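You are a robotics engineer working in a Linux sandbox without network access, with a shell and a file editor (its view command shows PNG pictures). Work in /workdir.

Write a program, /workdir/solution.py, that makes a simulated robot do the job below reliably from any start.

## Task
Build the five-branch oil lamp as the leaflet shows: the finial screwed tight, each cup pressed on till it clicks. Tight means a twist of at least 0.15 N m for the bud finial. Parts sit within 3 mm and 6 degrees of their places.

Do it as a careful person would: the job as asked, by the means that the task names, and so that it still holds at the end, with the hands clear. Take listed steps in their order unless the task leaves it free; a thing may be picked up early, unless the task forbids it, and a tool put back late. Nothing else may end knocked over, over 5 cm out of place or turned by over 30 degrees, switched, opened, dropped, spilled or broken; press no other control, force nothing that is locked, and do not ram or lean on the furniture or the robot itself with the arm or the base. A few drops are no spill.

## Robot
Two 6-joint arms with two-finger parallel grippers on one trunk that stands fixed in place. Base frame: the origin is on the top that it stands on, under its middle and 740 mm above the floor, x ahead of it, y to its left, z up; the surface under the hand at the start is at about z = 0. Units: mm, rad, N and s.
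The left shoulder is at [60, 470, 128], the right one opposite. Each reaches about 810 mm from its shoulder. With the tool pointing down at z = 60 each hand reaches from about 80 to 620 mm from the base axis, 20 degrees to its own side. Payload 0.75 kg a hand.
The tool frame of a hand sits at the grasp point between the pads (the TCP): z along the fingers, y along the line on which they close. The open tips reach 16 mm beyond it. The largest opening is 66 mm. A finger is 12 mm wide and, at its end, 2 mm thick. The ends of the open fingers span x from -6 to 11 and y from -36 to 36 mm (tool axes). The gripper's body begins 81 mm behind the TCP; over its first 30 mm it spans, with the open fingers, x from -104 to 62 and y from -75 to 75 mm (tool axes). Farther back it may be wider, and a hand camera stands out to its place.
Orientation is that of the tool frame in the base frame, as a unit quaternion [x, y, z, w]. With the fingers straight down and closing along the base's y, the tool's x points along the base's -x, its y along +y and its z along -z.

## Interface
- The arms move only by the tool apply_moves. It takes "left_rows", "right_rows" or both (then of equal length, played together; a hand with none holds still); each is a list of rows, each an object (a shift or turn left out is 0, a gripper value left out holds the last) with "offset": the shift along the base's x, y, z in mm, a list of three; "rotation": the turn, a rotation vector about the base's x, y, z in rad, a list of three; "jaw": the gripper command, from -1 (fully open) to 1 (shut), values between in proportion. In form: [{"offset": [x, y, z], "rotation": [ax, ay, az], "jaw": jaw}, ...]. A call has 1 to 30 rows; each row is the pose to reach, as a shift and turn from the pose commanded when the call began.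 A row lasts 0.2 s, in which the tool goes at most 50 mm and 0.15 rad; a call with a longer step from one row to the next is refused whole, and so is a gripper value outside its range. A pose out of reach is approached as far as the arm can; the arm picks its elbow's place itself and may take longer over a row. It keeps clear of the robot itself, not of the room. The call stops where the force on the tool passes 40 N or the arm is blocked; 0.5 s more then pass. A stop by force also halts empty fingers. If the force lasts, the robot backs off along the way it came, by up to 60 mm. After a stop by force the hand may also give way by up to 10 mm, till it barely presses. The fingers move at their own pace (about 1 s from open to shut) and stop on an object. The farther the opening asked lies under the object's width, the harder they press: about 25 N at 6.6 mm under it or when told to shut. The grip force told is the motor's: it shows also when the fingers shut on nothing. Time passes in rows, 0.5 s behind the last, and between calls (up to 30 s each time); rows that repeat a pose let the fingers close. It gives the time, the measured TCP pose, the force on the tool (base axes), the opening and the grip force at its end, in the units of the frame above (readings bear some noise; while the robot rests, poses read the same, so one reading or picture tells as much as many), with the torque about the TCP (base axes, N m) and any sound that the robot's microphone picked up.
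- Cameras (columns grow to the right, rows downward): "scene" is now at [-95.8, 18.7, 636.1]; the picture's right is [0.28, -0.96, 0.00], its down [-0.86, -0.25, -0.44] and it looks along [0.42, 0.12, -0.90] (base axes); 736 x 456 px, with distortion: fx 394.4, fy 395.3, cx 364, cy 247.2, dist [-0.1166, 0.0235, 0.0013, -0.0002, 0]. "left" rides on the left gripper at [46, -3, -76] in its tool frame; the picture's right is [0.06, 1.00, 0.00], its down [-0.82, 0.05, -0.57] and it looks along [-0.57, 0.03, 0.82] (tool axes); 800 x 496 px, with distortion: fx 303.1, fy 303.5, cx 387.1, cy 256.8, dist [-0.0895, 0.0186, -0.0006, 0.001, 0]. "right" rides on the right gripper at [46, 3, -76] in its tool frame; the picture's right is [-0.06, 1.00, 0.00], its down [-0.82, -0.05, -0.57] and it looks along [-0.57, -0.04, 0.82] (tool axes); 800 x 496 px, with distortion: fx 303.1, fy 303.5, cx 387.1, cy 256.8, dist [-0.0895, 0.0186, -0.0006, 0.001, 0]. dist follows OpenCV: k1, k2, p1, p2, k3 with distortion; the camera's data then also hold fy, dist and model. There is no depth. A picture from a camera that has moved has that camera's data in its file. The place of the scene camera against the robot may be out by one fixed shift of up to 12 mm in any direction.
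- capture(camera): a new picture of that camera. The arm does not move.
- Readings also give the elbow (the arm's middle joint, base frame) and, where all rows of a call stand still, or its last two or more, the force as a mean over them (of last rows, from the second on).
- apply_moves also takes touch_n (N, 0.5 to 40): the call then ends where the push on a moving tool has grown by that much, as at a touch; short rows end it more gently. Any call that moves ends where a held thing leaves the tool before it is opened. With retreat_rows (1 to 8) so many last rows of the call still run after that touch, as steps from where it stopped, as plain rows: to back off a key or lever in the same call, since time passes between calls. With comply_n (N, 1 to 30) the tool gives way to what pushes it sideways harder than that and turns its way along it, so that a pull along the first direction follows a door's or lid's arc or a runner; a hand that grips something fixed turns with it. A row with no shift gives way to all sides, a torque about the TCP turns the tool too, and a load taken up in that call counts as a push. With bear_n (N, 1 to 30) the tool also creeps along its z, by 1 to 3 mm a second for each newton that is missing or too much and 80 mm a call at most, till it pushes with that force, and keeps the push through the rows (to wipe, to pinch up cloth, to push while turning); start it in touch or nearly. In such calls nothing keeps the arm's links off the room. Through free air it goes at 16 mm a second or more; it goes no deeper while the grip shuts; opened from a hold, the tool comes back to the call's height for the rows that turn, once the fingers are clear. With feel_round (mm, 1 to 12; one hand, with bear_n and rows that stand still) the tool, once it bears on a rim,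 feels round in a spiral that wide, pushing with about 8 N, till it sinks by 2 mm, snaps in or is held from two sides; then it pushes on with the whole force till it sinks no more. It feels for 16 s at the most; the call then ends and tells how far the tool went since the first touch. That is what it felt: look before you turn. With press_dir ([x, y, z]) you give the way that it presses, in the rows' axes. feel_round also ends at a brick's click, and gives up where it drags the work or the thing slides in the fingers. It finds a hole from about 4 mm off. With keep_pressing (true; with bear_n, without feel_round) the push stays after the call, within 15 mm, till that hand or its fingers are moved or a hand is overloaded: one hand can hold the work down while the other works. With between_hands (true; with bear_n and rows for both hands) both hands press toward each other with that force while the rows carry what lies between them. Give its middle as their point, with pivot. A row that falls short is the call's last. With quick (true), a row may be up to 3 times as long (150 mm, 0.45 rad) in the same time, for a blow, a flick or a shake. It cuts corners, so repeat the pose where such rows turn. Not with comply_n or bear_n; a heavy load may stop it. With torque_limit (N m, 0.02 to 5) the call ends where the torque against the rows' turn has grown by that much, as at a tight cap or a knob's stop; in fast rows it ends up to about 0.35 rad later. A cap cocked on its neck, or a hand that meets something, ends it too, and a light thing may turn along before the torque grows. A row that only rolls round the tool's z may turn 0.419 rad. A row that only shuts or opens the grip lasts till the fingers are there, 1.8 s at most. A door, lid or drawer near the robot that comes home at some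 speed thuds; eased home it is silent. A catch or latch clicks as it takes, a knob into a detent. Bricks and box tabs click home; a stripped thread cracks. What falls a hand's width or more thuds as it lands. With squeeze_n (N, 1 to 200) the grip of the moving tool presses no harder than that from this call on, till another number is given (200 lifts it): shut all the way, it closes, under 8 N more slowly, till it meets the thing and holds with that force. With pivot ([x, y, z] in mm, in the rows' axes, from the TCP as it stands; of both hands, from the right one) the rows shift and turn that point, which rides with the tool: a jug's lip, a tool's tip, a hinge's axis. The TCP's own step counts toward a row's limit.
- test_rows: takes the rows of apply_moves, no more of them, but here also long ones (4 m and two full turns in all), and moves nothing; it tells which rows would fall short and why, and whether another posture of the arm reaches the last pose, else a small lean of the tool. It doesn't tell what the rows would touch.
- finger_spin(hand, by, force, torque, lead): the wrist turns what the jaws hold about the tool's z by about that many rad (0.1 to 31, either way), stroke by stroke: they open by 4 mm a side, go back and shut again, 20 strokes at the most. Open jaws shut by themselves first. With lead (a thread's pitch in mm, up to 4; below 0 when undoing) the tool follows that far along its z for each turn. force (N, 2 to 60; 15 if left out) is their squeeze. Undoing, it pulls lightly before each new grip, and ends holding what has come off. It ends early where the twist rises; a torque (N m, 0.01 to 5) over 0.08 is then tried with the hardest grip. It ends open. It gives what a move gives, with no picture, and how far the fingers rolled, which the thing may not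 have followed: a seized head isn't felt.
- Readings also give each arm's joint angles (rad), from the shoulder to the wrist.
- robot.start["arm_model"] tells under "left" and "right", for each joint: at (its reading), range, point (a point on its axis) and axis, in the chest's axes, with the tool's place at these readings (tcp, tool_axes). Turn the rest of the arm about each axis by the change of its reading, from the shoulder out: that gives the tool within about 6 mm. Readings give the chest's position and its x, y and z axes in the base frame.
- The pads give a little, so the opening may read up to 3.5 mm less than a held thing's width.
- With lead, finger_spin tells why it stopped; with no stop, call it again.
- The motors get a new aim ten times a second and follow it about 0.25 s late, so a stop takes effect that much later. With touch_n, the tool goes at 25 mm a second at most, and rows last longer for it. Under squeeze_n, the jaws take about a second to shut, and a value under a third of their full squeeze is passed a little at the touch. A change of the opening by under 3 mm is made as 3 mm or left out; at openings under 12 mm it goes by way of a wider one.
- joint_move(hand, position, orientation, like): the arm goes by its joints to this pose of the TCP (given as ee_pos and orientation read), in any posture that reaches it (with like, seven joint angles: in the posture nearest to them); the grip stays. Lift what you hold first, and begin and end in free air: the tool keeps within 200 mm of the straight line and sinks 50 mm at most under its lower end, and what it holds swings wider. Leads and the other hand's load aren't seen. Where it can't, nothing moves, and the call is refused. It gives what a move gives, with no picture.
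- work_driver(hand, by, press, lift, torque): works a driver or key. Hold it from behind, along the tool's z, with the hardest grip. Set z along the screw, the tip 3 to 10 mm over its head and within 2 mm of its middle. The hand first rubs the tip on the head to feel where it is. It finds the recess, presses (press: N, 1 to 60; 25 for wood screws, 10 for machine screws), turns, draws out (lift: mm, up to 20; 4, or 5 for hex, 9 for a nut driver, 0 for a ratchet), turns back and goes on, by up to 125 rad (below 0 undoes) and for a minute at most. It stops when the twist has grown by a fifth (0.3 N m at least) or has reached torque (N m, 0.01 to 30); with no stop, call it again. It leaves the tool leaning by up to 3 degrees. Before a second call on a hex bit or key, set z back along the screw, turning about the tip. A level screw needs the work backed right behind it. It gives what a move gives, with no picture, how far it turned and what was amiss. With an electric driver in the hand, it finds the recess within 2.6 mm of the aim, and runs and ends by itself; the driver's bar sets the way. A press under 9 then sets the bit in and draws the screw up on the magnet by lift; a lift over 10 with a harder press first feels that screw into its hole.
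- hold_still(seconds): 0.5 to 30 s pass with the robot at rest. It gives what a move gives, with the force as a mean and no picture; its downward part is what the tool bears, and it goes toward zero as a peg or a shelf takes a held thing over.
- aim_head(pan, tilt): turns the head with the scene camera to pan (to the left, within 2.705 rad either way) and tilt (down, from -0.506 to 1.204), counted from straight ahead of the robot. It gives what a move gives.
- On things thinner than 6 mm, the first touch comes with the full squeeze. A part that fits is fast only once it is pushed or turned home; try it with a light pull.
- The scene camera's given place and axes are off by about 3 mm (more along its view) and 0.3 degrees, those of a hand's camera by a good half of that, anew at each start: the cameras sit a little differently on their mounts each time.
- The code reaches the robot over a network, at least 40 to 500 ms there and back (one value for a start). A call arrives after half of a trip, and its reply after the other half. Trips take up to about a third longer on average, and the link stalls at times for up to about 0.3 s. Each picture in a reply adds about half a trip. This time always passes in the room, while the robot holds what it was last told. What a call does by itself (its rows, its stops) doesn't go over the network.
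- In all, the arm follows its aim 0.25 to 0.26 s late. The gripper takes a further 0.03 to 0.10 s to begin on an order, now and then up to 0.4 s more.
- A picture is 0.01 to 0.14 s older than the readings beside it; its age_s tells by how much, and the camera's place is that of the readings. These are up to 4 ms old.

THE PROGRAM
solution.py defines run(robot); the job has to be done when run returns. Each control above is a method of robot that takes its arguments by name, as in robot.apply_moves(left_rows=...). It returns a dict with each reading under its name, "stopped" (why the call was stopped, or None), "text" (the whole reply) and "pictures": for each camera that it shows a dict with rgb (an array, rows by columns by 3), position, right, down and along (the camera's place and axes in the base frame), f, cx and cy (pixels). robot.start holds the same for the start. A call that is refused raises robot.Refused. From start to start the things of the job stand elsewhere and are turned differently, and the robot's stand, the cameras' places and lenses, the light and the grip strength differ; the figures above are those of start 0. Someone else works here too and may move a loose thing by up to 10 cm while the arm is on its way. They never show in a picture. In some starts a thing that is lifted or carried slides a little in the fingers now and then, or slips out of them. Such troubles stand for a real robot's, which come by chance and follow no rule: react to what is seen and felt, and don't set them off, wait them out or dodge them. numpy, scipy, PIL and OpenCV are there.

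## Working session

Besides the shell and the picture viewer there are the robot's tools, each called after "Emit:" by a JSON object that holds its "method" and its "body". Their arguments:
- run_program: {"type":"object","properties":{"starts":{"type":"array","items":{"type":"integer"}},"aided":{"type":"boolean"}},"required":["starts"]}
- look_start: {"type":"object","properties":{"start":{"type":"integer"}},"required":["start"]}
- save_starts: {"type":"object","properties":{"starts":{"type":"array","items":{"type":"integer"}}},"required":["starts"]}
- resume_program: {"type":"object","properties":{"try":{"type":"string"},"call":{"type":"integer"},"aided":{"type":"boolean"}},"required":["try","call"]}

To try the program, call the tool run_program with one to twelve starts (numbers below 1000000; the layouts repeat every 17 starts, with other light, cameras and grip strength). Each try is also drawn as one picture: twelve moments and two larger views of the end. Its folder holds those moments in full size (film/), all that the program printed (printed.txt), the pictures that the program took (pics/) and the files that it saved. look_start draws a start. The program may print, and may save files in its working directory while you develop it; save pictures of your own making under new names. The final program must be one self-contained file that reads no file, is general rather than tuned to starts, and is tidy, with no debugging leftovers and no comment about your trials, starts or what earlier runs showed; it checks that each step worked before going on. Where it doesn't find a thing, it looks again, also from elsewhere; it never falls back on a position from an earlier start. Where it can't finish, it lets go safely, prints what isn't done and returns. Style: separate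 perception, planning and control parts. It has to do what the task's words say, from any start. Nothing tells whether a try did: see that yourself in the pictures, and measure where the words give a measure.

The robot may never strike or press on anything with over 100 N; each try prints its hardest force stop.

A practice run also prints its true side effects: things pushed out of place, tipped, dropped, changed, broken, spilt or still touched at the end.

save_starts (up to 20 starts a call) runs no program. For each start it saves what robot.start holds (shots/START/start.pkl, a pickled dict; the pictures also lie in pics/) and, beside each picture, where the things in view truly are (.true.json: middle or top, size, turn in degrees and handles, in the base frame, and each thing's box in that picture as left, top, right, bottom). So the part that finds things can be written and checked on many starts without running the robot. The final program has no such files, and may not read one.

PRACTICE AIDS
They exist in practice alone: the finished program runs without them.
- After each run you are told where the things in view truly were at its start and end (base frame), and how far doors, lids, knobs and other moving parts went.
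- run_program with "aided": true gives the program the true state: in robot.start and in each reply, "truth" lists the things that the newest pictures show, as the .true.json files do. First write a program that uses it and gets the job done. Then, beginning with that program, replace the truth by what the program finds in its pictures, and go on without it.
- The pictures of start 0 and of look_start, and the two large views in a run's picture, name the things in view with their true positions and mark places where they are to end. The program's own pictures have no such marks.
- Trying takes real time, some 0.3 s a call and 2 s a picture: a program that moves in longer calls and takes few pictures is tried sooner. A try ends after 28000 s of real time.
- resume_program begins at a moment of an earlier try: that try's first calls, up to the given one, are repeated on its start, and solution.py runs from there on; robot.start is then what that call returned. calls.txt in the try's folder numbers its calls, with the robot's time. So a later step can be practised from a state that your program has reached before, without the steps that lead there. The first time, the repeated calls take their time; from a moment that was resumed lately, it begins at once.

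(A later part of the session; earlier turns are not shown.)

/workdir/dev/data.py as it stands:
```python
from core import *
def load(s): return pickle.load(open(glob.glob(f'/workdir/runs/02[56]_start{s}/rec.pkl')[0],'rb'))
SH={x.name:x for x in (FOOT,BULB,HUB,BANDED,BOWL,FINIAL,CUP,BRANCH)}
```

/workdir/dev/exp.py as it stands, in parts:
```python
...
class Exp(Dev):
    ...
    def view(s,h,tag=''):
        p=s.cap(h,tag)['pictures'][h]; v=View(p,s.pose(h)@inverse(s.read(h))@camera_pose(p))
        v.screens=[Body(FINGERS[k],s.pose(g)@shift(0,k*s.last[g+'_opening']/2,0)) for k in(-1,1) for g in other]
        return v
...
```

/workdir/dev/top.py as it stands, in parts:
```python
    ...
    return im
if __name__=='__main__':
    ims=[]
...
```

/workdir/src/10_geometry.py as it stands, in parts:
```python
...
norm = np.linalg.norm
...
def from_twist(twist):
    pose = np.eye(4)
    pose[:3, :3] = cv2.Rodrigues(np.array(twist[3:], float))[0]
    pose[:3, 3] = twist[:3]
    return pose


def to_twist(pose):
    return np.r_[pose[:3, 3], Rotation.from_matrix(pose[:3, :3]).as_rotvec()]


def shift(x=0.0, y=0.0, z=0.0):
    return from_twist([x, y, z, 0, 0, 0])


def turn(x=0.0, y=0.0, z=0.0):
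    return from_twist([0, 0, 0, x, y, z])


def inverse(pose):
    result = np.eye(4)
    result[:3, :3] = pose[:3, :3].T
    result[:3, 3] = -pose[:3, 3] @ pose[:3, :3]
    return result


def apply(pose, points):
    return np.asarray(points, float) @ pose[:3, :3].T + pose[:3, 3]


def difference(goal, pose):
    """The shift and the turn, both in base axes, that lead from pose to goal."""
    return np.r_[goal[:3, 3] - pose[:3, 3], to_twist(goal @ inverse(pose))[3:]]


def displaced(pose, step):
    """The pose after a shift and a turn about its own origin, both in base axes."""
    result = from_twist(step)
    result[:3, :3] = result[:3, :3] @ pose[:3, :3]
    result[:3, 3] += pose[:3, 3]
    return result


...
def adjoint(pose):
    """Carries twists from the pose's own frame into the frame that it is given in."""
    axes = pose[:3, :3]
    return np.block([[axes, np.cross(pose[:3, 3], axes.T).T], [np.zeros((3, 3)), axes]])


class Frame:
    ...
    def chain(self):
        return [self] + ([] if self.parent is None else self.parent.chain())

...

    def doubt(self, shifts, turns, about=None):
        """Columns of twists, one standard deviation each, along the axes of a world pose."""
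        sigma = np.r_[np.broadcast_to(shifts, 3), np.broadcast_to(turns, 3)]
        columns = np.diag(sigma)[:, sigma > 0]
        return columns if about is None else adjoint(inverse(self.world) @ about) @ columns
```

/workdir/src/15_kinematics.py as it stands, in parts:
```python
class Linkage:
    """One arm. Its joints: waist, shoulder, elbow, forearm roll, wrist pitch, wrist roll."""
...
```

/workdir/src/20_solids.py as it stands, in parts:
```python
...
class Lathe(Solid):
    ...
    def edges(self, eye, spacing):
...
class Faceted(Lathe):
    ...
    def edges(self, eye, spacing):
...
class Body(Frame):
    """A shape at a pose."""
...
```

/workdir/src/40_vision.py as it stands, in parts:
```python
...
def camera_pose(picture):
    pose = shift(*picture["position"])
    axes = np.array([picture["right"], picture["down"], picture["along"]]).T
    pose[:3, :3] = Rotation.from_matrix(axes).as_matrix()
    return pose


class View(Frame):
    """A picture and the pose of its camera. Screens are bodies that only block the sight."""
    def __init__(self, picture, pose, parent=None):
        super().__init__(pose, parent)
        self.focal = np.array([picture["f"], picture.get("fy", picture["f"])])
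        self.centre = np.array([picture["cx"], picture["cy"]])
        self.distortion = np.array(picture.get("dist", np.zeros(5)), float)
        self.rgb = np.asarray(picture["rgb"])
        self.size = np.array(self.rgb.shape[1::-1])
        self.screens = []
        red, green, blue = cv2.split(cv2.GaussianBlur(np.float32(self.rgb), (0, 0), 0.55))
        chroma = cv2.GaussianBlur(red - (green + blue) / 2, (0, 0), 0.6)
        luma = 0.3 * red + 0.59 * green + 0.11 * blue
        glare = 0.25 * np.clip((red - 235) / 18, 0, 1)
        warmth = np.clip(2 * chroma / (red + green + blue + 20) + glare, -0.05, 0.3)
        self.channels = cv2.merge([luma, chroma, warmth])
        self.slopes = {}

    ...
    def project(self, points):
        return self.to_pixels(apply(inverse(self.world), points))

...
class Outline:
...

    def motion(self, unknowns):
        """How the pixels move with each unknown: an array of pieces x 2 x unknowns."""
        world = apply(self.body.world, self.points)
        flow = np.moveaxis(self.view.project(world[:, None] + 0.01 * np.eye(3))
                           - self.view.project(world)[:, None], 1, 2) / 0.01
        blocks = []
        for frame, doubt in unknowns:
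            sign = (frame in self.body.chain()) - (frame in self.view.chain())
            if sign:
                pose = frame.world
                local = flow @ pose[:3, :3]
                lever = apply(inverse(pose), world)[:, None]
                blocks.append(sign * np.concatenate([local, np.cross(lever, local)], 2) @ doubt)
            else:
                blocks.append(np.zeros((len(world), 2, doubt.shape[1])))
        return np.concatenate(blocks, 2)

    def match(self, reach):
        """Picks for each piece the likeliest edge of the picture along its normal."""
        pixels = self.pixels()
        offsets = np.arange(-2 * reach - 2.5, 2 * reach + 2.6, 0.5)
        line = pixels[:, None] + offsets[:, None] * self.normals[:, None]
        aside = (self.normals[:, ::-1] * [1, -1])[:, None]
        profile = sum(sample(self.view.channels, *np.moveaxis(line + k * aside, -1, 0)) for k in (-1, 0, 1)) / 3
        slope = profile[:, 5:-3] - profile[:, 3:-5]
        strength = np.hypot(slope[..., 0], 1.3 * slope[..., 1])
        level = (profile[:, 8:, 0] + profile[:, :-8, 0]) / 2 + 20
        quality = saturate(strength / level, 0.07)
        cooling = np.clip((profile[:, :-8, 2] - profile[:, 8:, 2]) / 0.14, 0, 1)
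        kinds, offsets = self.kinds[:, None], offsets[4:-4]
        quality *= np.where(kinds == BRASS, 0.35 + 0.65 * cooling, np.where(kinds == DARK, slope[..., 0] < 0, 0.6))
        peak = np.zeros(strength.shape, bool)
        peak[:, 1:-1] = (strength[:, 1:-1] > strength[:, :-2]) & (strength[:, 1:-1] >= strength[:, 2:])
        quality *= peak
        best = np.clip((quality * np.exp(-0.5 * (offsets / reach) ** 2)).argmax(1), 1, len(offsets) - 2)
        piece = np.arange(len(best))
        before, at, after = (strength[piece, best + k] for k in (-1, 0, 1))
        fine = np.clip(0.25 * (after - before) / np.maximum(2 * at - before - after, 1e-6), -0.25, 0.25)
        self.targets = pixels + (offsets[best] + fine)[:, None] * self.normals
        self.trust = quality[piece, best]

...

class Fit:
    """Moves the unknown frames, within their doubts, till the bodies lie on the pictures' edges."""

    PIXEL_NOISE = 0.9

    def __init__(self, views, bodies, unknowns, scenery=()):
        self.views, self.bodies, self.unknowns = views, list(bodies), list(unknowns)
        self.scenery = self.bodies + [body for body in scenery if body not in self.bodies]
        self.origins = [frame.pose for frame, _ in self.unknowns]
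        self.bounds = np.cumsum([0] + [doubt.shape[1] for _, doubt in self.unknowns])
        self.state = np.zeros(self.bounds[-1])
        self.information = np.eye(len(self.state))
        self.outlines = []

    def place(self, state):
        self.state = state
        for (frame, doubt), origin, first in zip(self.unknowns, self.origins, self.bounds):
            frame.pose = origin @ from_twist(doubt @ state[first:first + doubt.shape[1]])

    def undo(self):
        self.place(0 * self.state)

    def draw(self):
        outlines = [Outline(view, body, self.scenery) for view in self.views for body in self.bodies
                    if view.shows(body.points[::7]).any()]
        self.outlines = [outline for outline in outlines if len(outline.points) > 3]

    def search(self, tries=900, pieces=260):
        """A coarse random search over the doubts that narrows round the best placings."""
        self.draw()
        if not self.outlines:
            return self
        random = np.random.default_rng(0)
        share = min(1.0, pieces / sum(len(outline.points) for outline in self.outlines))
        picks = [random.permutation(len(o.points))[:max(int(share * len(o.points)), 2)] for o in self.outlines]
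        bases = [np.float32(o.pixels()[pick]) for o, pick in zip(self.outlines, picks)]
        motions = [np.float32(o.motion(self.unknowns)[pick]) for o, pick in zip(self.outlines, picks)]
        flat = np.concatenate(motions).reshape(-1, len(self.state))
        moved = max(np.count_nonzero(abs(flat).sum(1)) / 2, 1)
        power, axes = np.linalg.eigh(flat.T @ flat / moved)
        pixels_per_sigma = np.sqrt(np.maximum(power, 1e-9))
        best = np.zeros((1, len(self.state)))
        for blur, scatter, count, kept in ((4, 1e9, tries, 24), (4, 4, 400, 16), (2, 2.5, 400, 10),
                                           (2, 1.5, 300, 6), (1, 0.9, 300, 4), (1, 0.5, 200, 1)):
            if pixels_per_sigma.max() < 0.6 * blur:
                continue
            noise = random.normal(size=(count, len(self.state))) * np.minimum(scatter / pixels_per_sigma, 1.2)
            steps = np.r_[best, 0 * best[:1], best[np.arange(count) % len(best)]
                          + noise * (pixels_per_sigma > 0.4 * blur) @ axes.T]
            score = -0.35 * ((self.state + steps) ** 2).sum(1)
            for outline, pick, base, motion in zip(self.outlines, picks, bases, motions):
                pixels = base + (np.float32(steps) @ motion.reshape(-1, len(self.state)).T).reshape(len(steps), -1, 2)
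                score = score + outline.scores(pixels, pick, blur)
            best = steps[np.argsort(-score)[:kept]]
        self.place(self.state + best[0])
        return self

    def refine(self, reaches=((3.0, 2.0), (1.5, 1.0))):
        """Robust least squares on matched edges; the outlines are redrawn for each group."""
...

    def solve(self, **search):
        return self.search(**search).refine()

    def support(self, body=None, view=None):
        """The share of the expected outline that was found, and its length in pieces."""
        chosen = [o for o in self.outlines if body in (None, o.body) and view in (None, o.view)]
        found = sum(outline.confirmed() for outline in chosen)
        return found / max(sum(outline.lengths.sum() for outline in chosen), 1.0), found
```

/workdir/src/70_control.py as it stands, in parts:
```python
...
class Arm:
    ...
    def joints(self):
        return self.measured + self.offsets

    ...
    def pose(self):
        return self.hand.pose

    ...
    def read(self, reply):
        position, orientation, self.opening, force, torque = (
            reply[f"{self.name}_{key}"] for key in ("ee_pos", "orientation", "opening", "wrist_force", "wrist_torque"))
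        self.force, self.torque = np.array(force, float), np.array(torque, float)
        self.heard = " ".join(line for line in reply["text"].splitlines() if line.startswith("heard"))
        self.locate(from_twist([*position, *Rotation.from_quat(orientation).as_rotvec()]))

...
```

View /workdir/tmp/a.png

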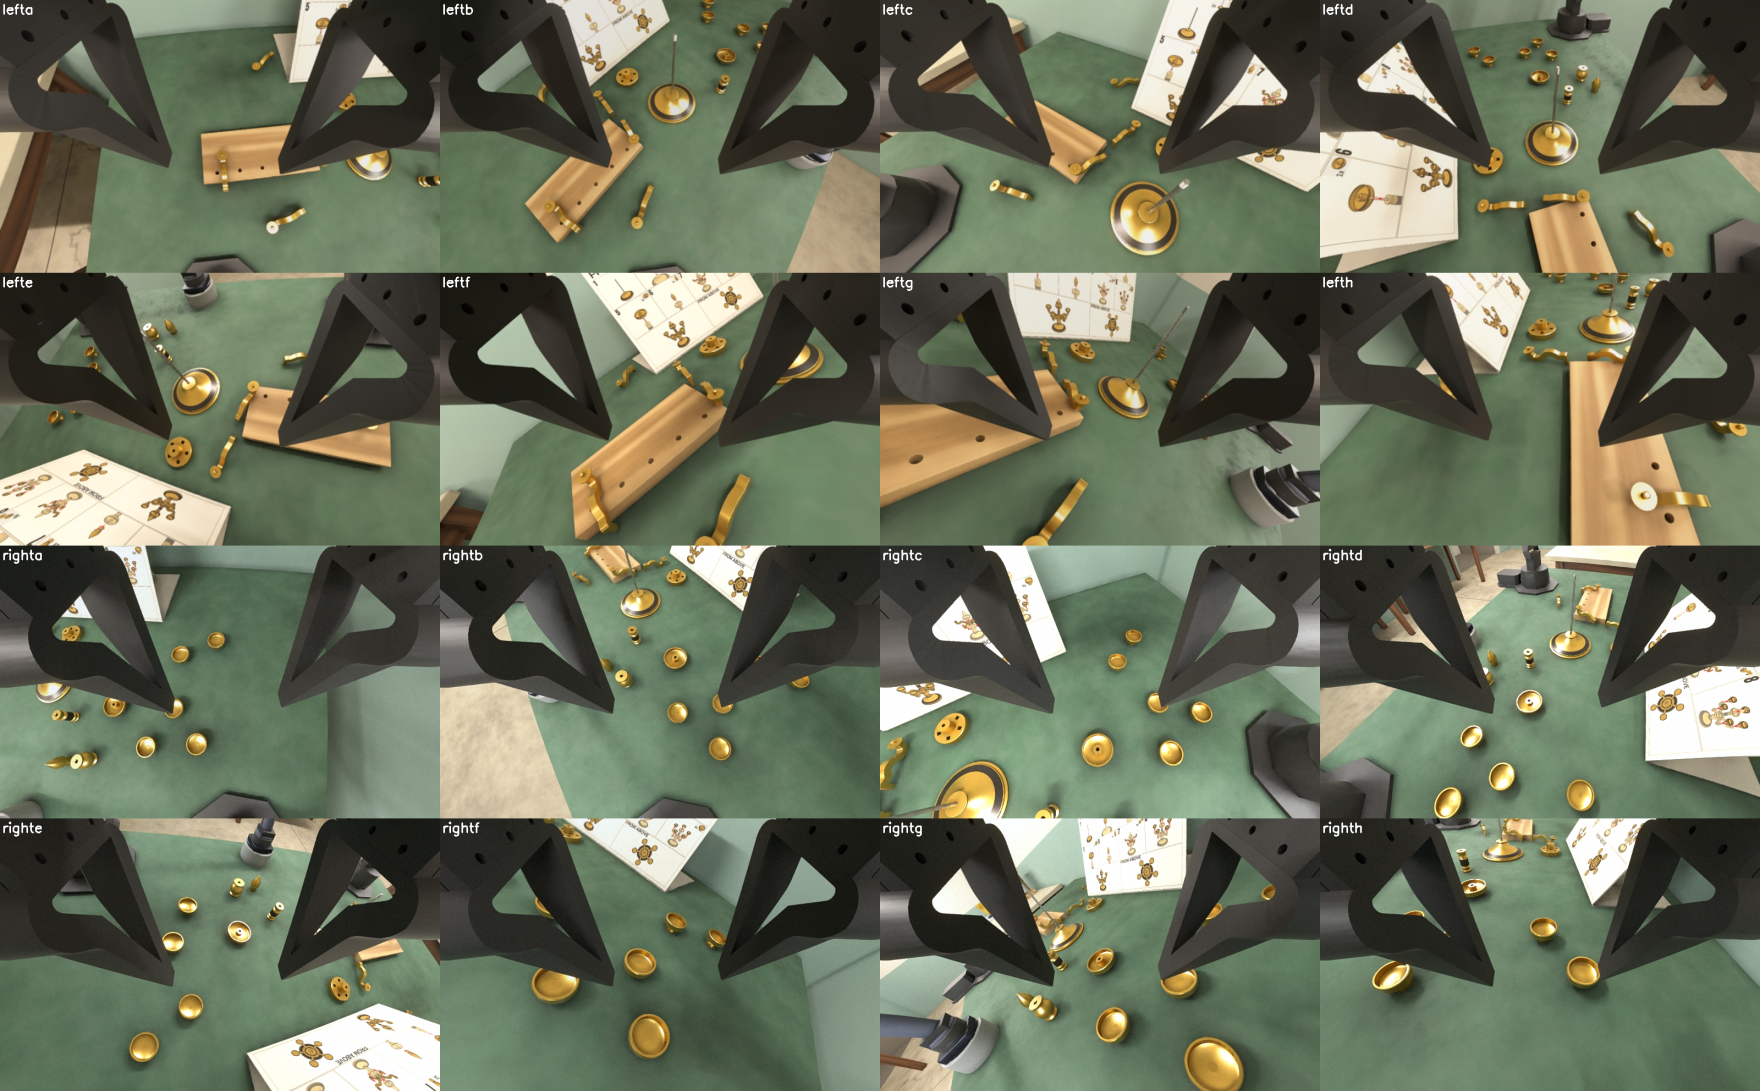

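```bash
cd /workdir && python - <<'E'
s=open('/workdir/src/10_geometry.py').read()
a=s.index('    def doubt(')
s=s[:a]+'''    def doubt(self, shifts, turns, about=None):
        """How the frame may be off: a twist of one standard deviation for each axis of a world pose."""
        sigma = np.r_[np.broadcast_to(shifts, 3), np.broadcast_to(turns, 3)]
        columns = np.diag(sigma)[:, sigma > 0]
        return {self: columns if about is None else adjoint(inverse(self.world) @ about) @ columns}
'''
open('/workdir/src/10_geometry.py','w').write(s)
s=open('/workdir/src/40_vision.py').read()
a=s.index('    def motion('); b=s.index('    def match(')
s=s[:a]+'''    def motion(self, doubts, count):
        """How the pixels move with each of so many unknowns: an array of pieces x 2 x unknowns."""
        world = apply(self.body.world, self.points)
        moved = self.view.project(world[:, None] + 0.01 * np.eye(4, 3))
        flow = np.moveaxis(moved[:, :3] - moved[:, 3:], 1, 2) / 0.01
        twists = np.zeros((6, count))
        for sign, frames in ((1, self.body.chain()), (-1, self.view.chain())):
            twists += sum(sign * adjoint(frame.world) @ doubts[frame] for frame in frames if frame in doubts)
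        return np.concatenate([flow, np.cross(world[:, None], flow)], 2) @ twists

'''+s[b:]
a=s.index('class Fit:'); b=s.index('    def undo(')
s=s[:a]+'''class Fit:
    """Moves frames, within their doubts, till the bodies lie on the pictures' edges.

    Each doubt maps frames to columns of twists; the frames of one doubt move together.
    """

    PIXEL_NOISE = 0.9

    def __init__(self, views, bodies, doubts, scenery=()):
        self.views, self.bodies = views, list(bodies)
        self.scenery = self.bodies + [body for body in scenery if body not in self.bodies]
        firsts = np.cumsum([0] + [next(iter(doubt.values())).shape[1] for doubt in doubts])
        self.state = np.zeros(firsts[-1])
        self.doubts = {frame: np.zeros((6, firsts[-1])) for doubt in doubts for frame in doubt}
        for doubt, first, last in zip(doubts, firsts, firsts[1:]):
            for frame, columns in doubt.items():
                self.doubts[frame][:, first:last] = columns
        self.origins = {frame: frame.pose for frame in self.doubts}
        self.information = np.eye(len(self.state))
        self.outlines = []

    def place(self, state):
        self.state = state
        for frame, columns in self.doubts.items():
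            frame.pose = self.origins[frame] @ from_twist(columns @ state)

    def motion(self, outline):
        return outline.motion(self.doubts, len(self.state))

'''+s[b:]
s=s.replace("o.motion(self.unknowns)","self.motion(o)")
s=s.replace('''        for blur, scatter, count, kept in ((4, 1e9, tries, 24), (4, 4, 400, 16), (2, 2.5, 400, 10),
                                           (2, 1.5, 300, 6), (1, 0.9, 300, 4), (1, 0.5, 200, 1)):
            if pixels_per_sigma.max() < 0.6 * blur:
                continue
            noise = random.normal(size=(count, len(self.state))) * np.minimum(scatter / pixels_per_sigma, 1.2)
''','''        rounds = [entry for entry in self.ROUNDS if entry[0] < pixels_per_sigma.max()]
        for number, (_, blur, scatter, count, kept) in enumerate(rounds):
            scatter, count = (scatter, count) if number else (np.inf, 2 * count)
            noise = random.normal(size=(count, len(self.state))) * np.minimum(scatter / pixels_per_sigma, 1.2)
''')
s=s.replace('''    PIXEL_NOISE = 0.9
''','''    PIXEL_NOISE = 0.9
    # Rounds of the search: least doubt, blur and scatter in pixels, placings tried and kept.
    ROUNDS = ((14, 9, 20, 1200, 40), (14, 9, 9, 800, 30), (2.4, 4, 6, 500, 24), (2.4, 4, 4, 400, 16),
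              (1.2, 2, 2.5, 400, 10), (1.2, 2, 1.5, 300, 6), (0.6, 1, 0.9, 300, 4), (0.6, 1, 0.5, 200, 1))
''')
s=s.replace("def search(self, tries=900, pieces=260)","def search(self, pieces=260)")
s=s.replace("    def solve(self, **search):\n        return self.search(**search).refine()","    def solve(self):\n        return self.search().refine()")
s=s.replace('''        self.channels = cv2.merge''','''        warmth += 0.12 * np.clip(((green + 8) / (blue + 8) - 1.55) / 0.4, 0, 1)
        self.channels = cv2.merge''')
open('/workdir/src/40_vision.py','w').write(s)
E
cat >> dev/data.py <<'E'
def truths(R):
    T={}
    for r in R[::-1]:
        for t in r['truth']: T[(t['name'],*np.round(np.array(t['centre'][:2])/1))]=t
    out=[]
    for t in T.values():
        if not any(norm(np.subtract(t['centre'],u['centre']))<5 for u in out): out.append(t)
    return out
def tbody(t):
    S=SH[t['name']]
    if S is BRANCH:
        if t['tilt']!=15: return None
        return Body(S,shift(*t['centre'])@turn(z=np.radians(t['yaw']))@turn(y=np.radians(15))@shift(-36,0,-10.15))
    return Body(S,shift(*t['centre'][:2],0)@turn(z=np.radians(t['yaw'])))
LK={h:Linkage(SHOULDERS[h]) for h in SHOULDERS}
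def hview(r,pose=None):
    v=View(r['pic'],camera_pose(r['pic']))
    if r['cam']!='scene':
        m=r['mount'][r['cam']]; v.measured=LK[r['cam']].joints(v.pose@inverse(m))
        v.screens=[Body(s,inverse(m)@shift(y=33*k),v) for k,s in FINGERS.items()]
    if pose is not None: v.pose=pose
    v.cam=r['cam']; v.tag=r['tag']
    return v
E
cat > dev/ref.py <<'E'
from data import *
SIG=np.r_[.03,.015,.015,.07,.02,.035,2,2,2,.004,.004,.004]
def cam(h,m,q,x): return LK[h].pose(q+x[:6])@m@from_twist(x[6:])
def doubt(h,m,views,x,L):
    for v in views: v.pose=cam(h,m,v.measured,x)
    return {v:np.array([to_twist(inverse(v.pose)@cam(h,m,v.measured,x+.01*c))/.01 for c in L.T]).T for v in views}
if __name__=='__main__':
  for s in map(int,sys.argv[1:]):
    t0=time.time(); R=load(s); B=[b for b in map(tbody,truths(R)) if b]; V=[hview(r) for r in R]; X={}
    f=Fit(V[:1],B,[V[0].doubt(8,.006)]).solve(); print(s,'scene %.2f'%f.support()[0],f.state[:3]*8)
    for h in LK:
        m=R[0]['mount'][h]; x=np.zeros(12); L=np.diag(SIG); W=[]; sup=[]
        for v in sorted([v for v in V if v.cam==h],key=lambda v:'bdacefgh'.index(v.tag)):
            f=Fit([v],B,[doubt(h,m,[v],x,L)]).solve(); x=x+L@f.state; v.slopes={}; W.append(v); sup.append(f.support()[0])
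            f=Fit(W,B,[doubt(h,m,W,x,np.diag(SIG))]).refine(((2,1.2),)); x=x+SIG*f.state; L=SIG[:,None]*np.linalg.cholesky(np.linalg.inv((f.information-np.eye(12))/50+np.eye(12)))
        print('  ',h,np.degrees(x[:6]),x[6:9],np.degrees(x[9:]),np.array([f.support(view=v)[0] for v in W])); X[h]=x
    pickle.dump(dict(x=X,poses=[v.pose for v in V]),open(f'/workdir/tmp/ref{s}.pkl','wb')); print('   t',round(time.time()-t0))
E
cd dev; export OMP_NUM_THREADS=1 OPENBLAS_NUM_THREADS=1; (python ref.py 17 18 19 20 21 22 23 24 25 > ../tmp/o1.txt 2>&1 &  python ref.py 26 27 28 29 30 31 32 33 > ../tmp/o2.txt 2>&1; wait); cat ../tmp/o1.txt ../tmp/o2.txt
```

```text
17 scene 0.80 [0.08 2.01 9.16]
   left [ 0.77 -0.16  0.22 -1.96 -0.2   2.28] [-1.87 -1.35  2.86] [-0.23 -0.08  0.  ] [0.74 0.77 0.77 0.82 0.77 0.82 0.82 0.78]
   right [ 1.29  0.37 -0.08 -2.62 -0.95  0.53] [ 2.34 -1.33  1.35] [ 0.04 -0.01 -0.03] [0.68 0.72 0.53 0.69 0.65 0.62 0.69 0.73]
   t 7
18 scene 0.83 [-0.17  5.38  5.36]
   left [ 0.54 -0.08  0.2  -1.57 -0.06 -2.82] [ 0.13  0.44 -1.78] [-0.03 -0.16 -0.16] [0.72 0.76 0.74 0.82 0.78 0.74 0.8  0.83]
   right [-0.66 -0.24  0.44  1.98 -0.69 -0.98] [ 0.12 -2.6   0.9 ] [-0.03 -0.15 -0.12] [0.87 0.82 0.63 0.82 0.79 0.78 0.83 0.89]
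   t 6
19 scene 0.77 [-0.38 -1.76 11.42]
   left [ 0.84  0.23 -0.14 -1.07  1.47  1.63] [1.41 1.43 0.8 ] [-0.05 -0.15 -0.11] [0.55 0.8  0.44 0.77 0.82 0.67 0.87 0.8 ]
   right [-0.37 -0.19  0.2   0.95 -0.46 -0.14] [-1.57 -1.95  1.37] [-0.1   0.18  0.14] [0.85 0.86 0.83 0.86 0.88 0.83 0.78 0.87]
   t 6
20 scene 0.79 [ 0.54 -1.59  4.89]
   left [ 0.57 -0.42  0.46 -1.88 -0.65 -0.65] [0.15 0.9  0.61] [-0.13 -0.01 -0.03] [0.79 0.82 0.31 0.71 0.82 0.63 0.88 0.55]
   right [-0.85  0.32 -0.11  1.68  0.36 -1.31] [-1.38  1.57 -0.13] [-0.08  0.05  0.03] [0.7  0.76 0.44 0.61 0.68 0.71 0.85 0.57]
   t 6
21 scene 0.78 [-3.14  8.88  4.82]
   left [-1.    0.21  0.29  0.89 -2.2  -1.7 ] [-4.33  0.33 -5.11] [-0.19  0.53  0.39] [0.61 0.8  0.27 0.53 0.66 0.66 0.54 0.75]
   right [ 0.25  0.66 -0.99 -1.54  2.37  2.23] [-1.93  0.4   1.7 ] [0.07 0.43 0.37] [0.55 0.71 0.5  0.49 0.62 0.45 0.83 0.53]
   t 6
22 scene 0.80 [1.96 4.97 1.57]
   left [-0.71  0.07 -0.12  1.45 -0.52  0.16] [-2.62  0.71  0.51] [0.05 0.02 0.05] [0.78 0.7  0.71 0.8  0.74 0.82 0.76 0.8 ]
   right [ 0.65 -0.3   0.98 -0.71 -2.68  0.1 ] [ 1.98  0.03 -2.08] [-0.07 -0.42 -0.31] [0.45 0.63 0.61 0.52 0.51 0.41 0.61 0.65]
   t 6
23 scene 0.85 [-2.03  1.49 14.66]
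   left [ 1.99 -0.57  0.52 -5.54 -0.35 -1.88] [-0.77 -2.92  1.83] [-0.42  0.05  0.02] [0.85 0.86 0.6  0.76 0.87 0.59 0.75 0.88]
   right [ 1.06  0.45 -0.51 -3.13  0.72 -0.05] [-1.13  0.78  1.97] [0.13 0.06 0.05] [0.83 0.88 0.65 0.72 0.86 0.77 0.81 0.71]
   t 7
24 scene 0.83 [ 3.23 -2.14  4.05]
   left [-0.07  0.13 -0.18  0.22 -0.03 -4.3 ] [-1.04 -0.24  0.37] [-0.13  0.11  0.03] [0.79 0.83 0.76 0.85 0.9  0.83 0.87 0.86]
   right [ 0.94  0.18 -0.24 -2.2  -0.31  1.97] [ 3.59  0.1  -0.96] [ 0.07 -0.18 -0.14] [0.83 0.83 0.81 0.8  0.84 0.82 0.85 0.82]
   t 6
25 scene 0.82 [ 0.4  -1.01  8.08]
   left [-0.64  0.1   0.13  1.74 -0.33 -1.1 ] [ 2.39  2.27 -0.88] [ 0.14  0.06 -0.01] [0.82 0.82 0.9  0.81 0.89 0.88 0.82 0.84]
   right [ 1.58  0.21  0.05 -3.65 -0.77 -4.28] [2.59 1.52 2.87] [-0.05  0.13 -0.01] [0.7  0.81 0.65 0.72 0.76 0.73 0.74 0.75]
   t 6
26 scene 0.80 [-1.49  5.28 -1.24]
   left [ 1.04 -0.36  0.43 -3.35 -0.74  0.25] [-0.97 -0.99  2.13] [-0.47  0.09  0.08] [0.82 0.81 0.57 0.69 0.77 0.58 0.84 0.78]
   right [-0.18 -0.16  0.16  0.7   0.01 -3.28] [ 0.18 -0.24  1.63] [-0.11  0.09  0.01] [0.83 0.84 0.85 0.78 0.84 0.8  0.88 0.8 ]
   t 6
27 scene 0.81 [ 1.46 -0.87  7.84]
   left [-1.17 -0.11  0.29  2.58 -0.92 -0.24] [-0.53  0.18 -2.08] [0.15 0.1  0.07] [0.7  0.79 0.51 0.77 0.78 0.65 0.83 0.71]
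   right [-0.57 -1.    0.56  2.72 -1.17 -4.25] [-0.1  -3.95  2.46] [-0.33  0.19  0.07] [0.85 0.83 0.78 0.73 0.68 0.66 0.78 0.7 ]
   t 6
28 scene 0.83 [0.53 6.79 5.15]
   left [ 0.82 -0.08 -0.13 -1.76  0.74  3.  ] [1.28 0.13 2.5 ] [-0.02  0.15  0.13] [0.82 0.87 0.62 0.81 0.8  0.84 0.88 0.84]
   right [-0.88  0.19 -0.31  2.15  0.81 -2.47] [0.48 1.75 2.49] [-0.04  0.05 -0.01] [0.78 0.81 0.75 0.82 0.82 0.77 0.82 0.82]
   t 6
29 scene 0.80 [-1.01  9.5   1.98]
   left [ 0.27 -0.4   0.39 -0.49 -0.01  1.32] [-0.12  1.31  1.13] [-0.04 -0.09 -0.05] [0.78 0.76 0.73 0.81 0.82 0.8  0.85 0.87]
   right [-2.05  0.03 -0.37  4.05  2.21 -5.38] [-2.85 -0.94 -3.94] [-0.01  0.1   0.01] [0.65 0.69 0.48 0.7  0.58 0.51 0.84 0.72]
   t 5
30 scene 0.82 [-0.93  3.81  0.26]
   left [-0.57  0.34 -0.36  1.77  0.65  2.6 ] [-0.49 -1.31 -4.35] [ 0.09 -0.21 -0.11] [0.78 0.82 0.63 0.76 0.85 0.68 0.82 0.79]
   right [ 0.04 -0.26  0.12  1.05 -0.99  3.19] [ 2.68 -1.04 -0.73] [-0.32 -0.15 -0.08] [0.64 0.78 0.56 0.51 0.71 0.72 0.66 0.58]
   t 6
31 scene 0.81 [-6.04  0.5   5.16]
   left [-0.46 -0.07  0.93 -0.01 -2.32  3.22] [-0.31  2.3  -2.66] [-0.01  0.02  0.07] [0.51 0.72 0.31 0.61 0.79 0.52 0.53 0.52]
   right [-0.56  0.03 -0.24  1.32  0.62 -2.71] [-2.9   1.49  0.6 ] [ 0.09 -0.13 -0.1 ] [0.82 0.84 0.77 0.79 0.82 0.78 0.79 0.86]
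   t 6
32 scene 0.84 [-3.57 -2.09  2.42]
   left [ 3.1  -0.18 -0.23 -7.08  1.82  1.97] [ 2.23 -1.38 -1.65] [-0.26 -0.17 -0.12] [0.65 0.7  0.63 0.75 0.72 0.76 0.83 0.82]
   right [ 0.06  0.14 -0.19 -0.68  0.64 -0.8 ] [-2.09 -0.87 -0.15] [-0.04  0.11  0.09] [0.81 0.9  0.7  0.83 0.81 0.82 0.85 0.76]
   t 7
33 scene 0.86 [ 1.16 -1.33 10.84]
   left [-2.12  0.02  0.54  4.   -2.73 -3.29] [-1.61 -2.1  -1.14] [-0.41  0.06 -0.02] [0.55 0.77 0.33 0.48 0.73 0.54 0.59 0.66]
   right [-0.78 -0.6   0.76  3.18 -2.33 -4.72] [ 3.63 -1.12 -0.07] [-0.26 -0.1  -0.18] [0.64 0.69 0.47 0.59 0.64 0.48 0.74 0.56]
   t 6
```

```bash
cd /workdir/dev && cat > ref2.py <<'E'
from ref import *
out=[]
for s in map(int,sys.argv[2:]):
    R=load(s); B=[b for b in map(tbody,truths(R)) if b]; P=pickle.load(open(f'/workdir/tmp/ref{s}.pkl','rb')); V=[hview(r,p) for r,p in zip(R,P['poses'])][2:]
    for v in V: Fit([v],B,[v.doubt(2,.008)]).solve(); v.slopes={}
    f=Fit(V,B,[v.doubt(5,.02) for v in V]+[b.doubt([.3,.3,.05+.3*(b.shape is BRANCH)],[0,.01*(b.shape is BRANCH),.005],shift(*b.middle)) for b in B]).refine(((2,1.2),(1,)))
    print(s,np.array([f.support(view=v)[0] for v in V]))
    for i,v in enumerate(V): out.append(dict(s=s,h=v.cam,tag=v.tag,q=v.measured,m=R[0]['mount'][v.cam],pose=v.pose,info=f.information[6*i:6*i+6,6*i:6*i+6]/np.outer(*[[5,5,5,.02,.02,.02]]*2),x=P['x'][v.cam]))
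pickle.dump(out,open(f'/workdir/tmp/free{sys.argv[1]}.pkl','wb'))
E
export OMP_NUM_THREADS=1 OPENBLAS_NUM_THREADS=1; (python ref2.py a 17 18 19 20 21 22 23 24 25 > ../tmp/o1.txt 2>&1 &  python ref2.py b 26 27 28 29 30 31 32 33 > ../tmp/o2.txt 2>&1; wait); grep -E "^(21|33|31)" ../tmp/o1.txt ../tmp/o2.txt
cat > ref3.py <<'E'
from ref import *
D=sum([pickle.load(open(f'/workdir/tmp/free{k}.pkl','rb')) for k in 'ab'],[])
for s,h in ((21,'left'),(21,'right'),(33,'left'),(23,'left')):
    print(s,h)
    for d in D:
        if (d['s'],d['h'])==(s,h):
            T=d['pose']@inverse(d['m']); print(d['tag'],d['q'],'raw',to_twist(inverse(LK[h].pose(d['q']))@T)*[1,1,1,57.3,57.3,57.3],'res',difference(d['pose'],cam(h,d['m'],d['q'],d['x']))*[1,1,1,57.3,57.3,57.3])
E
python ref3.py
```

```text
../tmp/o1.txt:21 [0.84 0.83 0.83 0.81 0.85 0.89 0.85 0.86 0.83 0.8  0.84 0.87 0.83 0.82 0.87 0.89]
../tmp/o2.txt:31 [0.8  0.8  0.79 0.82 0.87 0.86 0.81 0.87 0.83 0.84 0.81 0.87 0.86 0.86 0.87 0.87]
../tmp/o2.txt:33 [0.9  0.87 0.89 0.87 0.91 0.86 0.91 0.9  0.82 0.82 0.84 0.88 0.85 0.83 0.88 0.84]
21 left
a [-0.15 -0.19  1.59  0.    1.99 -0.  ] raw [-1.56 -1.9  -1.33 -1.46 -1.98 -1.07] res [-3.91  4.35 -0.03 -0.24 -0.08  0.07]
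b [-0.95 -0.22  1.62 -0.    1.95  0.  ] raw [-3.4  -5.16 -0.19 -1.31 -2.37 -1.09] res [-1.56  3.07 -1.87 -0.62 -0.01  0.14]
c [-0.95  0.15  1.28  0.    1.72 -1.5 ] raw [ 6.24 -4.3  -1.    1.97 -1.08 -0.82] res [-4.61  6.68 -0.69 -0.85 -0.49  0.  ]
d [-0.6   0.15  1.27 -0.    1.73  1.3 ] raw [-3.69  1.04 -1.52 -2.75  0.21 -0.87] res [-1.37  0.52 -0.03 -0.07 -0.18  0.07]
e [-0.5   0.01  1.51  0.01  1.28  2.39] raw [-0.34  5.19 -3.7  -1.3   2.14 -0.42] res [-4.79 -2.23  1.63  0.33 -0.62  0.19]
f [-1.1  -0.38  2.33  0.51  1.24 -0.63] raw [-1.95 -7.74 -5.28  0.36 -2.51 -0.49] res [-0.41  2.87  1.37 -0.41  0.13  0.08]
g [-0.3  -0.38  2.34 -0.51  1.23  0.63] raw [ 1.03  0.26  0.59 -2.18 -1.27 -0.45] res [-1.46  1.41 -2.55 -0.48 -0.47  0.01]
h [-0.15  0.05  1.85 -0.01  1.15  1.4 ] raw [-0.67  0.67 -1.97 -2.61  0.25 -0.36] res [-0.96  1.96  0.12  0.02 -0.13  0.06]
21 right
a [ 0.15 -0.19  1.6  -0.    1.99  0.  ] raw [ 0.37 -0.99 -1.35  1.19  2.14  2.49] res [ 2.38  4.72 -0.76 -0.2   0.1   0.28]
b [ 0.95 -0.21  1.61  0.    1.95 -0.  ] raw [ 3.4  -4.53  0.04  1.44  2.18  2.51] res [-1.11  0.57 -1.32 -0.4  -0.27  0.25]
c [ 0.95  0.15  1.28 -0.    1.72  1.49] raw [-4.13 -1.78  1.73  2.17 -1.74  2.17] res [ 1.79  4.32 -1.73 -0.72  0.02  0.12]
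d [ 0.6   0.16  1.26 -0.    1.73 -1.29] raw [ 5.03  1.72  0.6  -1.91  2.    2.16] res [ 0.35 -1.62 -0.09  0.12 -0.1   0.17]
e [ 0.5   0.03  1.48  0.    1.29 -2.4 ] raw [ 1.43  5.22  3.   -2.71 -0.83  1.58] res [ 3.41 -2.36 -1.51  0.31  0.25  0.22]
f [ 1.1  -0.38  2.33 -0.51  1.25  0.62] raw [-1.19 -7.06  1.9   2.51  0.61  1.49] res [-0.51 -0.34 -4.16 -0.59 -0.38  0.15]
g [ 0.31 -0.38  2.35  0.51  1.22 -0.62] raw [ 3.78 -0.2   0.15 -0.38  2.56  1.5 ] res [-1.16  0.85 -0.22 -0.14 -0.17 -0.13]
h [ 0.15  0.06  1.83  0.01  1.16 -1.41] raw [ 2.36  1.51  0.5  -2.06  1.57  1.4 ] res [-0.62  0.1  -0.02  0.21 -0.24  0.07]
33 left
a [-0.15 -0.19  1.59  0.    1.99 -0.  ] raw [-1.67  3.02  0.66 -4.17 -2.88 -3.2 ] res [-4.99  1.62  2.77  0.06 -0.14  0.42]
b [-0.95 -0.22  1.62  0.    1.95  0.01] raw [-6.46 -2.29  0.85 -4.34 -2.84 -3.1 ] res [-4.39 -2.52  1.37  0.05 -0.28  0.46]
c [-0.96  0.15  1.28  0.    1.72 -1.5 ] raw [ 5.5  -6.17  0.9   2.36 -4.72 -2.09] res [-5.04  1.56  1.21 -0.17 -0.43  0.37]
d [-0.59  0.17  1.25 -0.    1.72  1.3 ] raw [-3.65  2.69 -0.28 -3.83  3.24 -2.03] res [-4.63 -1.12  2.99  0.37 -0.63  0.33]
e [-0.5   0.03  1.48  0.    1.29  2.4 ] raw [-0.33  5.65 -2.82  0.79  4.42 -0.28] res [-7.83 -1.14  3.9   0.38 -0.95  0.42]
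f [-1.09 -0.38  2.32  0.51  1.25 -0.63] raw [-8.21 -6.86 -7.02 -1.61 -5.04 -0.17] res [-4.96 -1.73  3.09  0.37 -0.17  0.54]
g [-0.3  -0.38  2.35 -0.52  1.22  0.65] raw [ 6.54  4.84  3.78 -4.69  0.31 -0.42] res [-3.51  0.69  1.74  0.16 -0.64  0.52]
h [-0.15  0.06  1.85 -0.01  1.15  1.4 ] raw [ 0.35  1.13 -2.32 -3.39  3.04  0.14] res [-4.97  0.65  4.47  0.52 -0.49  0.44]
23 left
a [-0.15 -0.18  1.59 -0.    1.99  0.  ] raw [ 0.71 -5.9   1.74  5.74 -0.77 -1.53] res [ 2.35  4.27  0.2  -0.27  0.08 -0.02]
b [-0.95 -0.22  1.61  0.    1.95 -0.  ] raw [  2.59 -10.6    1.94   5.42  -0.74  -1.79] res [-0.32  0.01  0.47  0.08  0.   -0.07]
c [-0.96  0.15  1.28  0.    1.71 -1.5 ] raw [ 5.21  1.86  0.21  0.96  5.31 -3.06] res [ 0.04  2.64  0.59 -0.37  0.1  -0.05]
d [-0.6   0.16  1.26  0.    1.73  1.3 ] raw [-4.69 -4.71  0.38  0.76 -5.67 -3.02] res [-1.74 -0.12  0.43  0.07 -0.25 -0.02]
e [-0.5   0.02  1.48 -0.    1.29  2.4 ] raw [-3.9   0.15 -1.35 -4.12 -2.82 -5.32] res [-3.07  1.55  0.86 -0.19 -0.47  0.08]
f [-1.1  -0.38  2.34  0.51  1.25 -0.63] raw [13.16 -7.4   3.42  4.23  3.21 -5.4 ] res [-0.62  1.07  2.58 -0.14  0.19 -0.13]
g [-0.3  -0.39  2.34 -0.52  1.23  0.63] raw [-8.85 -6.42 -3.97  3.64 -4.59 -5.45] res [ 1.22  2.49  1.59 -0.06  0.1  -0.07]
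h [-0.14  0.06  1.84 -0.01  1.16  1.42] raw [-2.72 -1.81  0.69  0.08 -5.36 -6.15] res [-0.05  1.24 -0.01 -0.05 -0.15  0.03]
```

```bash
cd /workdir/dev && cat > ref4.py <<'E'
from ref import *
from scipy.optimize import least_squares
D=sum([pickle.load(open(f'/workdir/tmp/free{k}.pkl','rb')) for k in 'ab'],[])
G=[[d for d in D if (d['s'],d['h'])==(s,h)] for s in range(17,34) for h in LK]
def gn(res,n):
    x=np.zeros(n)
    for i in range(3):
        r=res(x); J=np.array([(res(x+1e-3*e)-r)/1e-3 for e in np.eye(n)]).T; x=x-np.linalg.solve(J.T@J+np.eye(n),J.T@r+x)
    return x
def tw(h,q,t):
    L=LK[h]; T=shift(*L.shoulder)@turn(t[0],t[1])@turn(z=q[0])@turn(x=t[2])@turn(y=q[1]+L.CROOK)@turn(t[3],0,t[4])@shift(z=L.UPPER_ARM)@turn(y=q[2]-L.CROOK)@shift(z=300)@turn(x=t[5])@turn(z=q[3])@turn(x=t[6])@turn(y=q[4])@turn(x=t[7])@shift(z=L.HAND)@turn(z=q[5]); return T
M={'const':(0,lambda d,q,y:LK[d['h']].pose(q)),
 'scale':(6,lambda d,q,y:LK[d['h']].pose(q+.01*y*(d['q']-[0,0,1.5,0,1.6,0]))),
 'twist':(8,lambda d,q,y:tw(d['h'],q,.01*y)),
 'base':(6,lambda d,q,y:from_twist(y*[3,3,3,.01,.01,.01])@LK[d['h']].pose(q)),
 'pre-roll':(4,lambda d,q,y:LK[d['h']].pose(np.r_[q[:5],0])@from_twist([5*y[0],5*y[1],0,.03*y[2],.03*y[3],0])@turn(z=q[5])),
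 'world rot':(6,lambda d,q,y:displaced(LK[d['h']].pose(q),y*[3,3,3,.03,.03,.03])),
 'tool':(6,lambda d,q,y:LK[d['h']].pose(q)@from_twist(y*[3,3,3,.03,.03,.03])),
}
if __name__=='__main__':
  for name,(n,f) in M.items():
    E=[];X=[]
    for g in G:
        def err(x): return np.array([difference(d['pose']@shift(z=250),f(d,d['q']+SIG[:6]*x[:6],x[12:])@d['m']@from_twist(SIG[6:]*x[6:12])@shift(z=250)) for d in g])
        x=gn(lambda x:(err(x)/[.5,.5,.5,.002,.002,.002]).ravel(),12+n); E.append(err(x)); X.append(x)
    E=np.array(E)*[1,1,1,57.3,57.3,57.3]; print(name,np.sqrt((E**2).mean((0,1))),'params sd',np.std(X,0)[6:]); print('   ',np.sqrt((E[...,:3]**2).mean((1,2))).round(1))
E
python ref4.py
```

```text
const [0.82 1.01 0.76 0.17 0.15 0.07] params sd [0.78 0.56 0.9  0.45 0.46 0.31]
    [0.5 0.9 0.3 0.4 1.  0.3 0.8 0.8 1.1 1.2 0.4 1.3 1.  0.7 0.4 0.5 0.5 0.6 1.  0.4 0.6 1.  0.4 0.4 0.7 1.5 0.5 1.1 1.2 0.5 1.2 0.5 1.6 1.4]
scale [0.68 0.71 0.48 0.17 0.15 0.11] params sd [0.76 0.54 0.91 0.5  0.49 0.33 0.53 0.53 0.13 0.2  0.24 0.08]
    [0.3 0.8 0.2 0.3 0.9 0.3 0.4 0.8 0.7 0.7 0.4 0.8 0.6 0.4 0.3 0.4 0.5 0.6 0.6 0.4 0.5 0.7 0.4 0.4 0.5 1.4 0.4 0.6 0.7 0.4 1.1 0.3 1.1 0.7]
twist [0.73 0.92 0.67 0.08 0.08 0.06] params sd [0.69 0.55 0.89 0.42 0.43 0.32 0.28 0.49 0.44 0.27 0.35 0.35 0.25 0.2 ]
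    [0.5 0.7 0.2 0.4 0.9 0.3 0.8 0.4 1.1 1.1 0.4 1.2 1.  0.6 0.3 0.4 0.4 0.5 0.9 0.2 0.6 0.9 0.4 0.4 0.6 1.3 0.4 1.  1.2 0.4 1.  0.5 1.4 1.4]
base [0.22 0.22 0.32 0.05 0.06 0.04] params sd [0.57 0.52 0.85 0.37 0.43 0.31 0.46 0.61 0.45 0.29 0.52 0.56]
    [0.2 0.2 0.2 0.2 0.7 0.2 0.1 0.1 0.3 0.2 0.2 0.2 0.3 0.2 0.2 0.1 0.4 0.3 0.3 0.2 0.1 0.4 0.2 0.2 0.4 0.2 0.2 0.5 0.3 0.2 0.2 0.2 0.2 0.2]
pre-roll [0.74 0.99 0.65 0.13 0.11 0.07] params sd [0.68 0.57 0.93 0.43 0.42 0.29 0.29 0.29 0.08 0.46]
    [0.4 0.8 0.2 0.4 1.  0.2 0.7 0.7 1.  1.1 0.4 1.2 0.9 0.6 0.3 0.5 0.5 0.6 0.9 0.3 0.6 0.9 0.4 0.4 0.6 1.4 0.5 1.  1.2 0.5 1.1 0.5 1.5 1.3]
world rot [0.25 0.28 0.48 0.06 0.07 0.03] params sd [0.58 0.53 0.86 0.39 0.43 0.3  1.27 0.72 0.29 0.1  0.12 0.1 ]
    [0.2 0.5 0.2 0.2 0.6 0.1 0.3 0.6 0.3 0.3 0.2 0.3 0.3 0.3 0.2 0.2 0.4 0.4 0.4 0.3 0.2 0.5 0.2 0.2 0.4 0.5 0.3 0.4 0.3 0.3 0.4 0.1 0.5 0.3]
tool [0.82 1.01 0.76 0.17 0.15 0.07] params sd [0.24 0.17 0.28 0.03 0.06 0.07 0.34 0.36 0.36 0.07 0.06 0.62]
    [0.5 0.9 0.3 0.4 1.  0.3 0.8 0.8 1.1 1.2 0.4 1.3 1.  0.7 0.4 0.5 0.5 0.6 1.  0.4 0.6 1.  0.4 0.4 0.7 1.5 0.5 1.1 1.2 0.5 1.2 0.5 1.6 1.4]
```

```bash
cd /workdir/dev && cat > leaf.py <<'E'
from ref import *
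from scipy.optimize import least_squares
for s in (17,18,19,20,21,24,26,27,29,31,33):
    R=load(s); P=pickle.load(open(f'/workdir/tmp/ref{s}.pkl','rb')); v=hview(R[0],P['poses'][0])
    r=v.rgb[...,0]; m=np.uint8((r>.8*np.percentile(r,97))&(v.rgb[...,2]>.7*r)&(r>v.rgb[...,1]*.96))
    cs=cv2.findContours(m,cv2.RETR_EXTERNAL,cv2.CHAIN_APPROX_SIMPLE)[0]; c=max(cs,key=cv2.contourArea)[:,0]
    U=np.array([c[(c@d).argmax()]+.5*np.array(d) for d in ([-1,1],[1,1],[-1,-1],[1,-1])])
    def pts(x): return apply(shift(x[0],x[1])@turn(z=x[2]),[[0,x[3],0],[0,-x[3],0],[x[4],x[3],x[5]],[x[4],-x[3],x[5]]])
    o=least_squares(lambda x:(v.project(pts(x))-U).ravel(),[550,0,0,200,60,300]); print(s,o.x,abs(o.fun).max().round(1))
    f=np.log(cv2.GaussianBlur(np.float32(v.rgb),(0,0),.7)+8); a=f[...,0]-f[...,1]; g=f[...,1]-f[...,2]
    X,Y=np.meshgrid(np.arange(100,480,20),np.arange(-400,400,20)); u=np.int32(v.project(np.dstack([X,Y,0*X]))); u=(u[...,1],u[...,0])
    k=cv2.fillConvexPoly(0*m,cv2.convexHull(c),1)>0; w=cv2.erode(np.uint8((a>np.median(a[u])+.3)&(g>.3)),np.ones((31,61)))>0
    print('     mat',np.array([np.median(x[u]) for x in(a,g,f[...,0])]),'paper',np.array([np.median(x[k]) for x in(a,g,f[...,0])]),'wood',np.array([np.median(x[w]) for x in(a,g,f[...,0])]) if w.any() else 0)
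E
python leaf.py 2>&1 | grep -v -i warn
```

```text
17 [482.73  75.45  -0.07 212.38 154.78 260.05] 0.1
     mat [-0.19  0.26  4.46] paper [0.04 0.12 5.47] wood [0.26 0.48 5.17]
18 [536.37 279.27   0.08 210.77 163.21 254.16] 0.5
     mat [-0.25  0.23  4.5 ] paper [-0.01  0.08  5.47] wood [0.2  0.44 5.24]
19 [494.18 -27.42  -0.04 210.62 150.55 262.08] 0.2
     mat [-0.19  0.26  4.54] paper [0.05 0.11 5.51] wood [0.26 0.47 5.26]
20 [ 549.51 -113.28   -0.13  211.36  157.46  258.81] 0.4
     mat [-0.2   0.25  4.59] paper [0.02 0.09 5.49] wood [0.25 0.45 5.32]
21 [ 571.07 -108.27   -0.    210.46  144.94  263.93] 0.4
     mat [-0.18  0.24  4.55] paper [0.06 0.1  5.51] wood [0.26 0.44 5.32]
24 [565.44   7.76   0.04 210.86 151.93 261.45] 0.3
     mat [-0.17  0.27  4.69] paper [0.04 0.13 5.57] wood [0.28 0.49 5.39]
26 [ 508.27 -136.33   -0.02  212.53  152.11  260.21] 0.2
     mat [-0.18  0.26  4.7 ] paper [0.03 0.1  5.57] wood [0.27 0.45 5.45]
27 [555.28 265.98  -0.   211.56 149.62 261.64] 0.3
     mat [-0.16  0.27  4.5 ] paper [0.07 0.12 5.48] wood [0.29 0.48 5.25]
29 [548.53  27.42  -0.   211.79 155.5  259.74] 0.3
     mat [-0.18  0.26  4.55] paper [0.05 0.11 5.53] wood [0.28 0.48 5.25]
31 [555.58 -34.29   0.01 211.77 149.87 261.07] 0.7
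     mat [-0.17  0.27  4.59] paper [0.06 0.12 5.5 ] wood [0.28 0.47 5.33]
33 [511.84  80.6   -0.02 211.2  147.14 260.77] 0.3
     mat [-0.21  0.23  4.74] paper [0.   0.01 5.57] wood [0.23 0.43 5.46]
```

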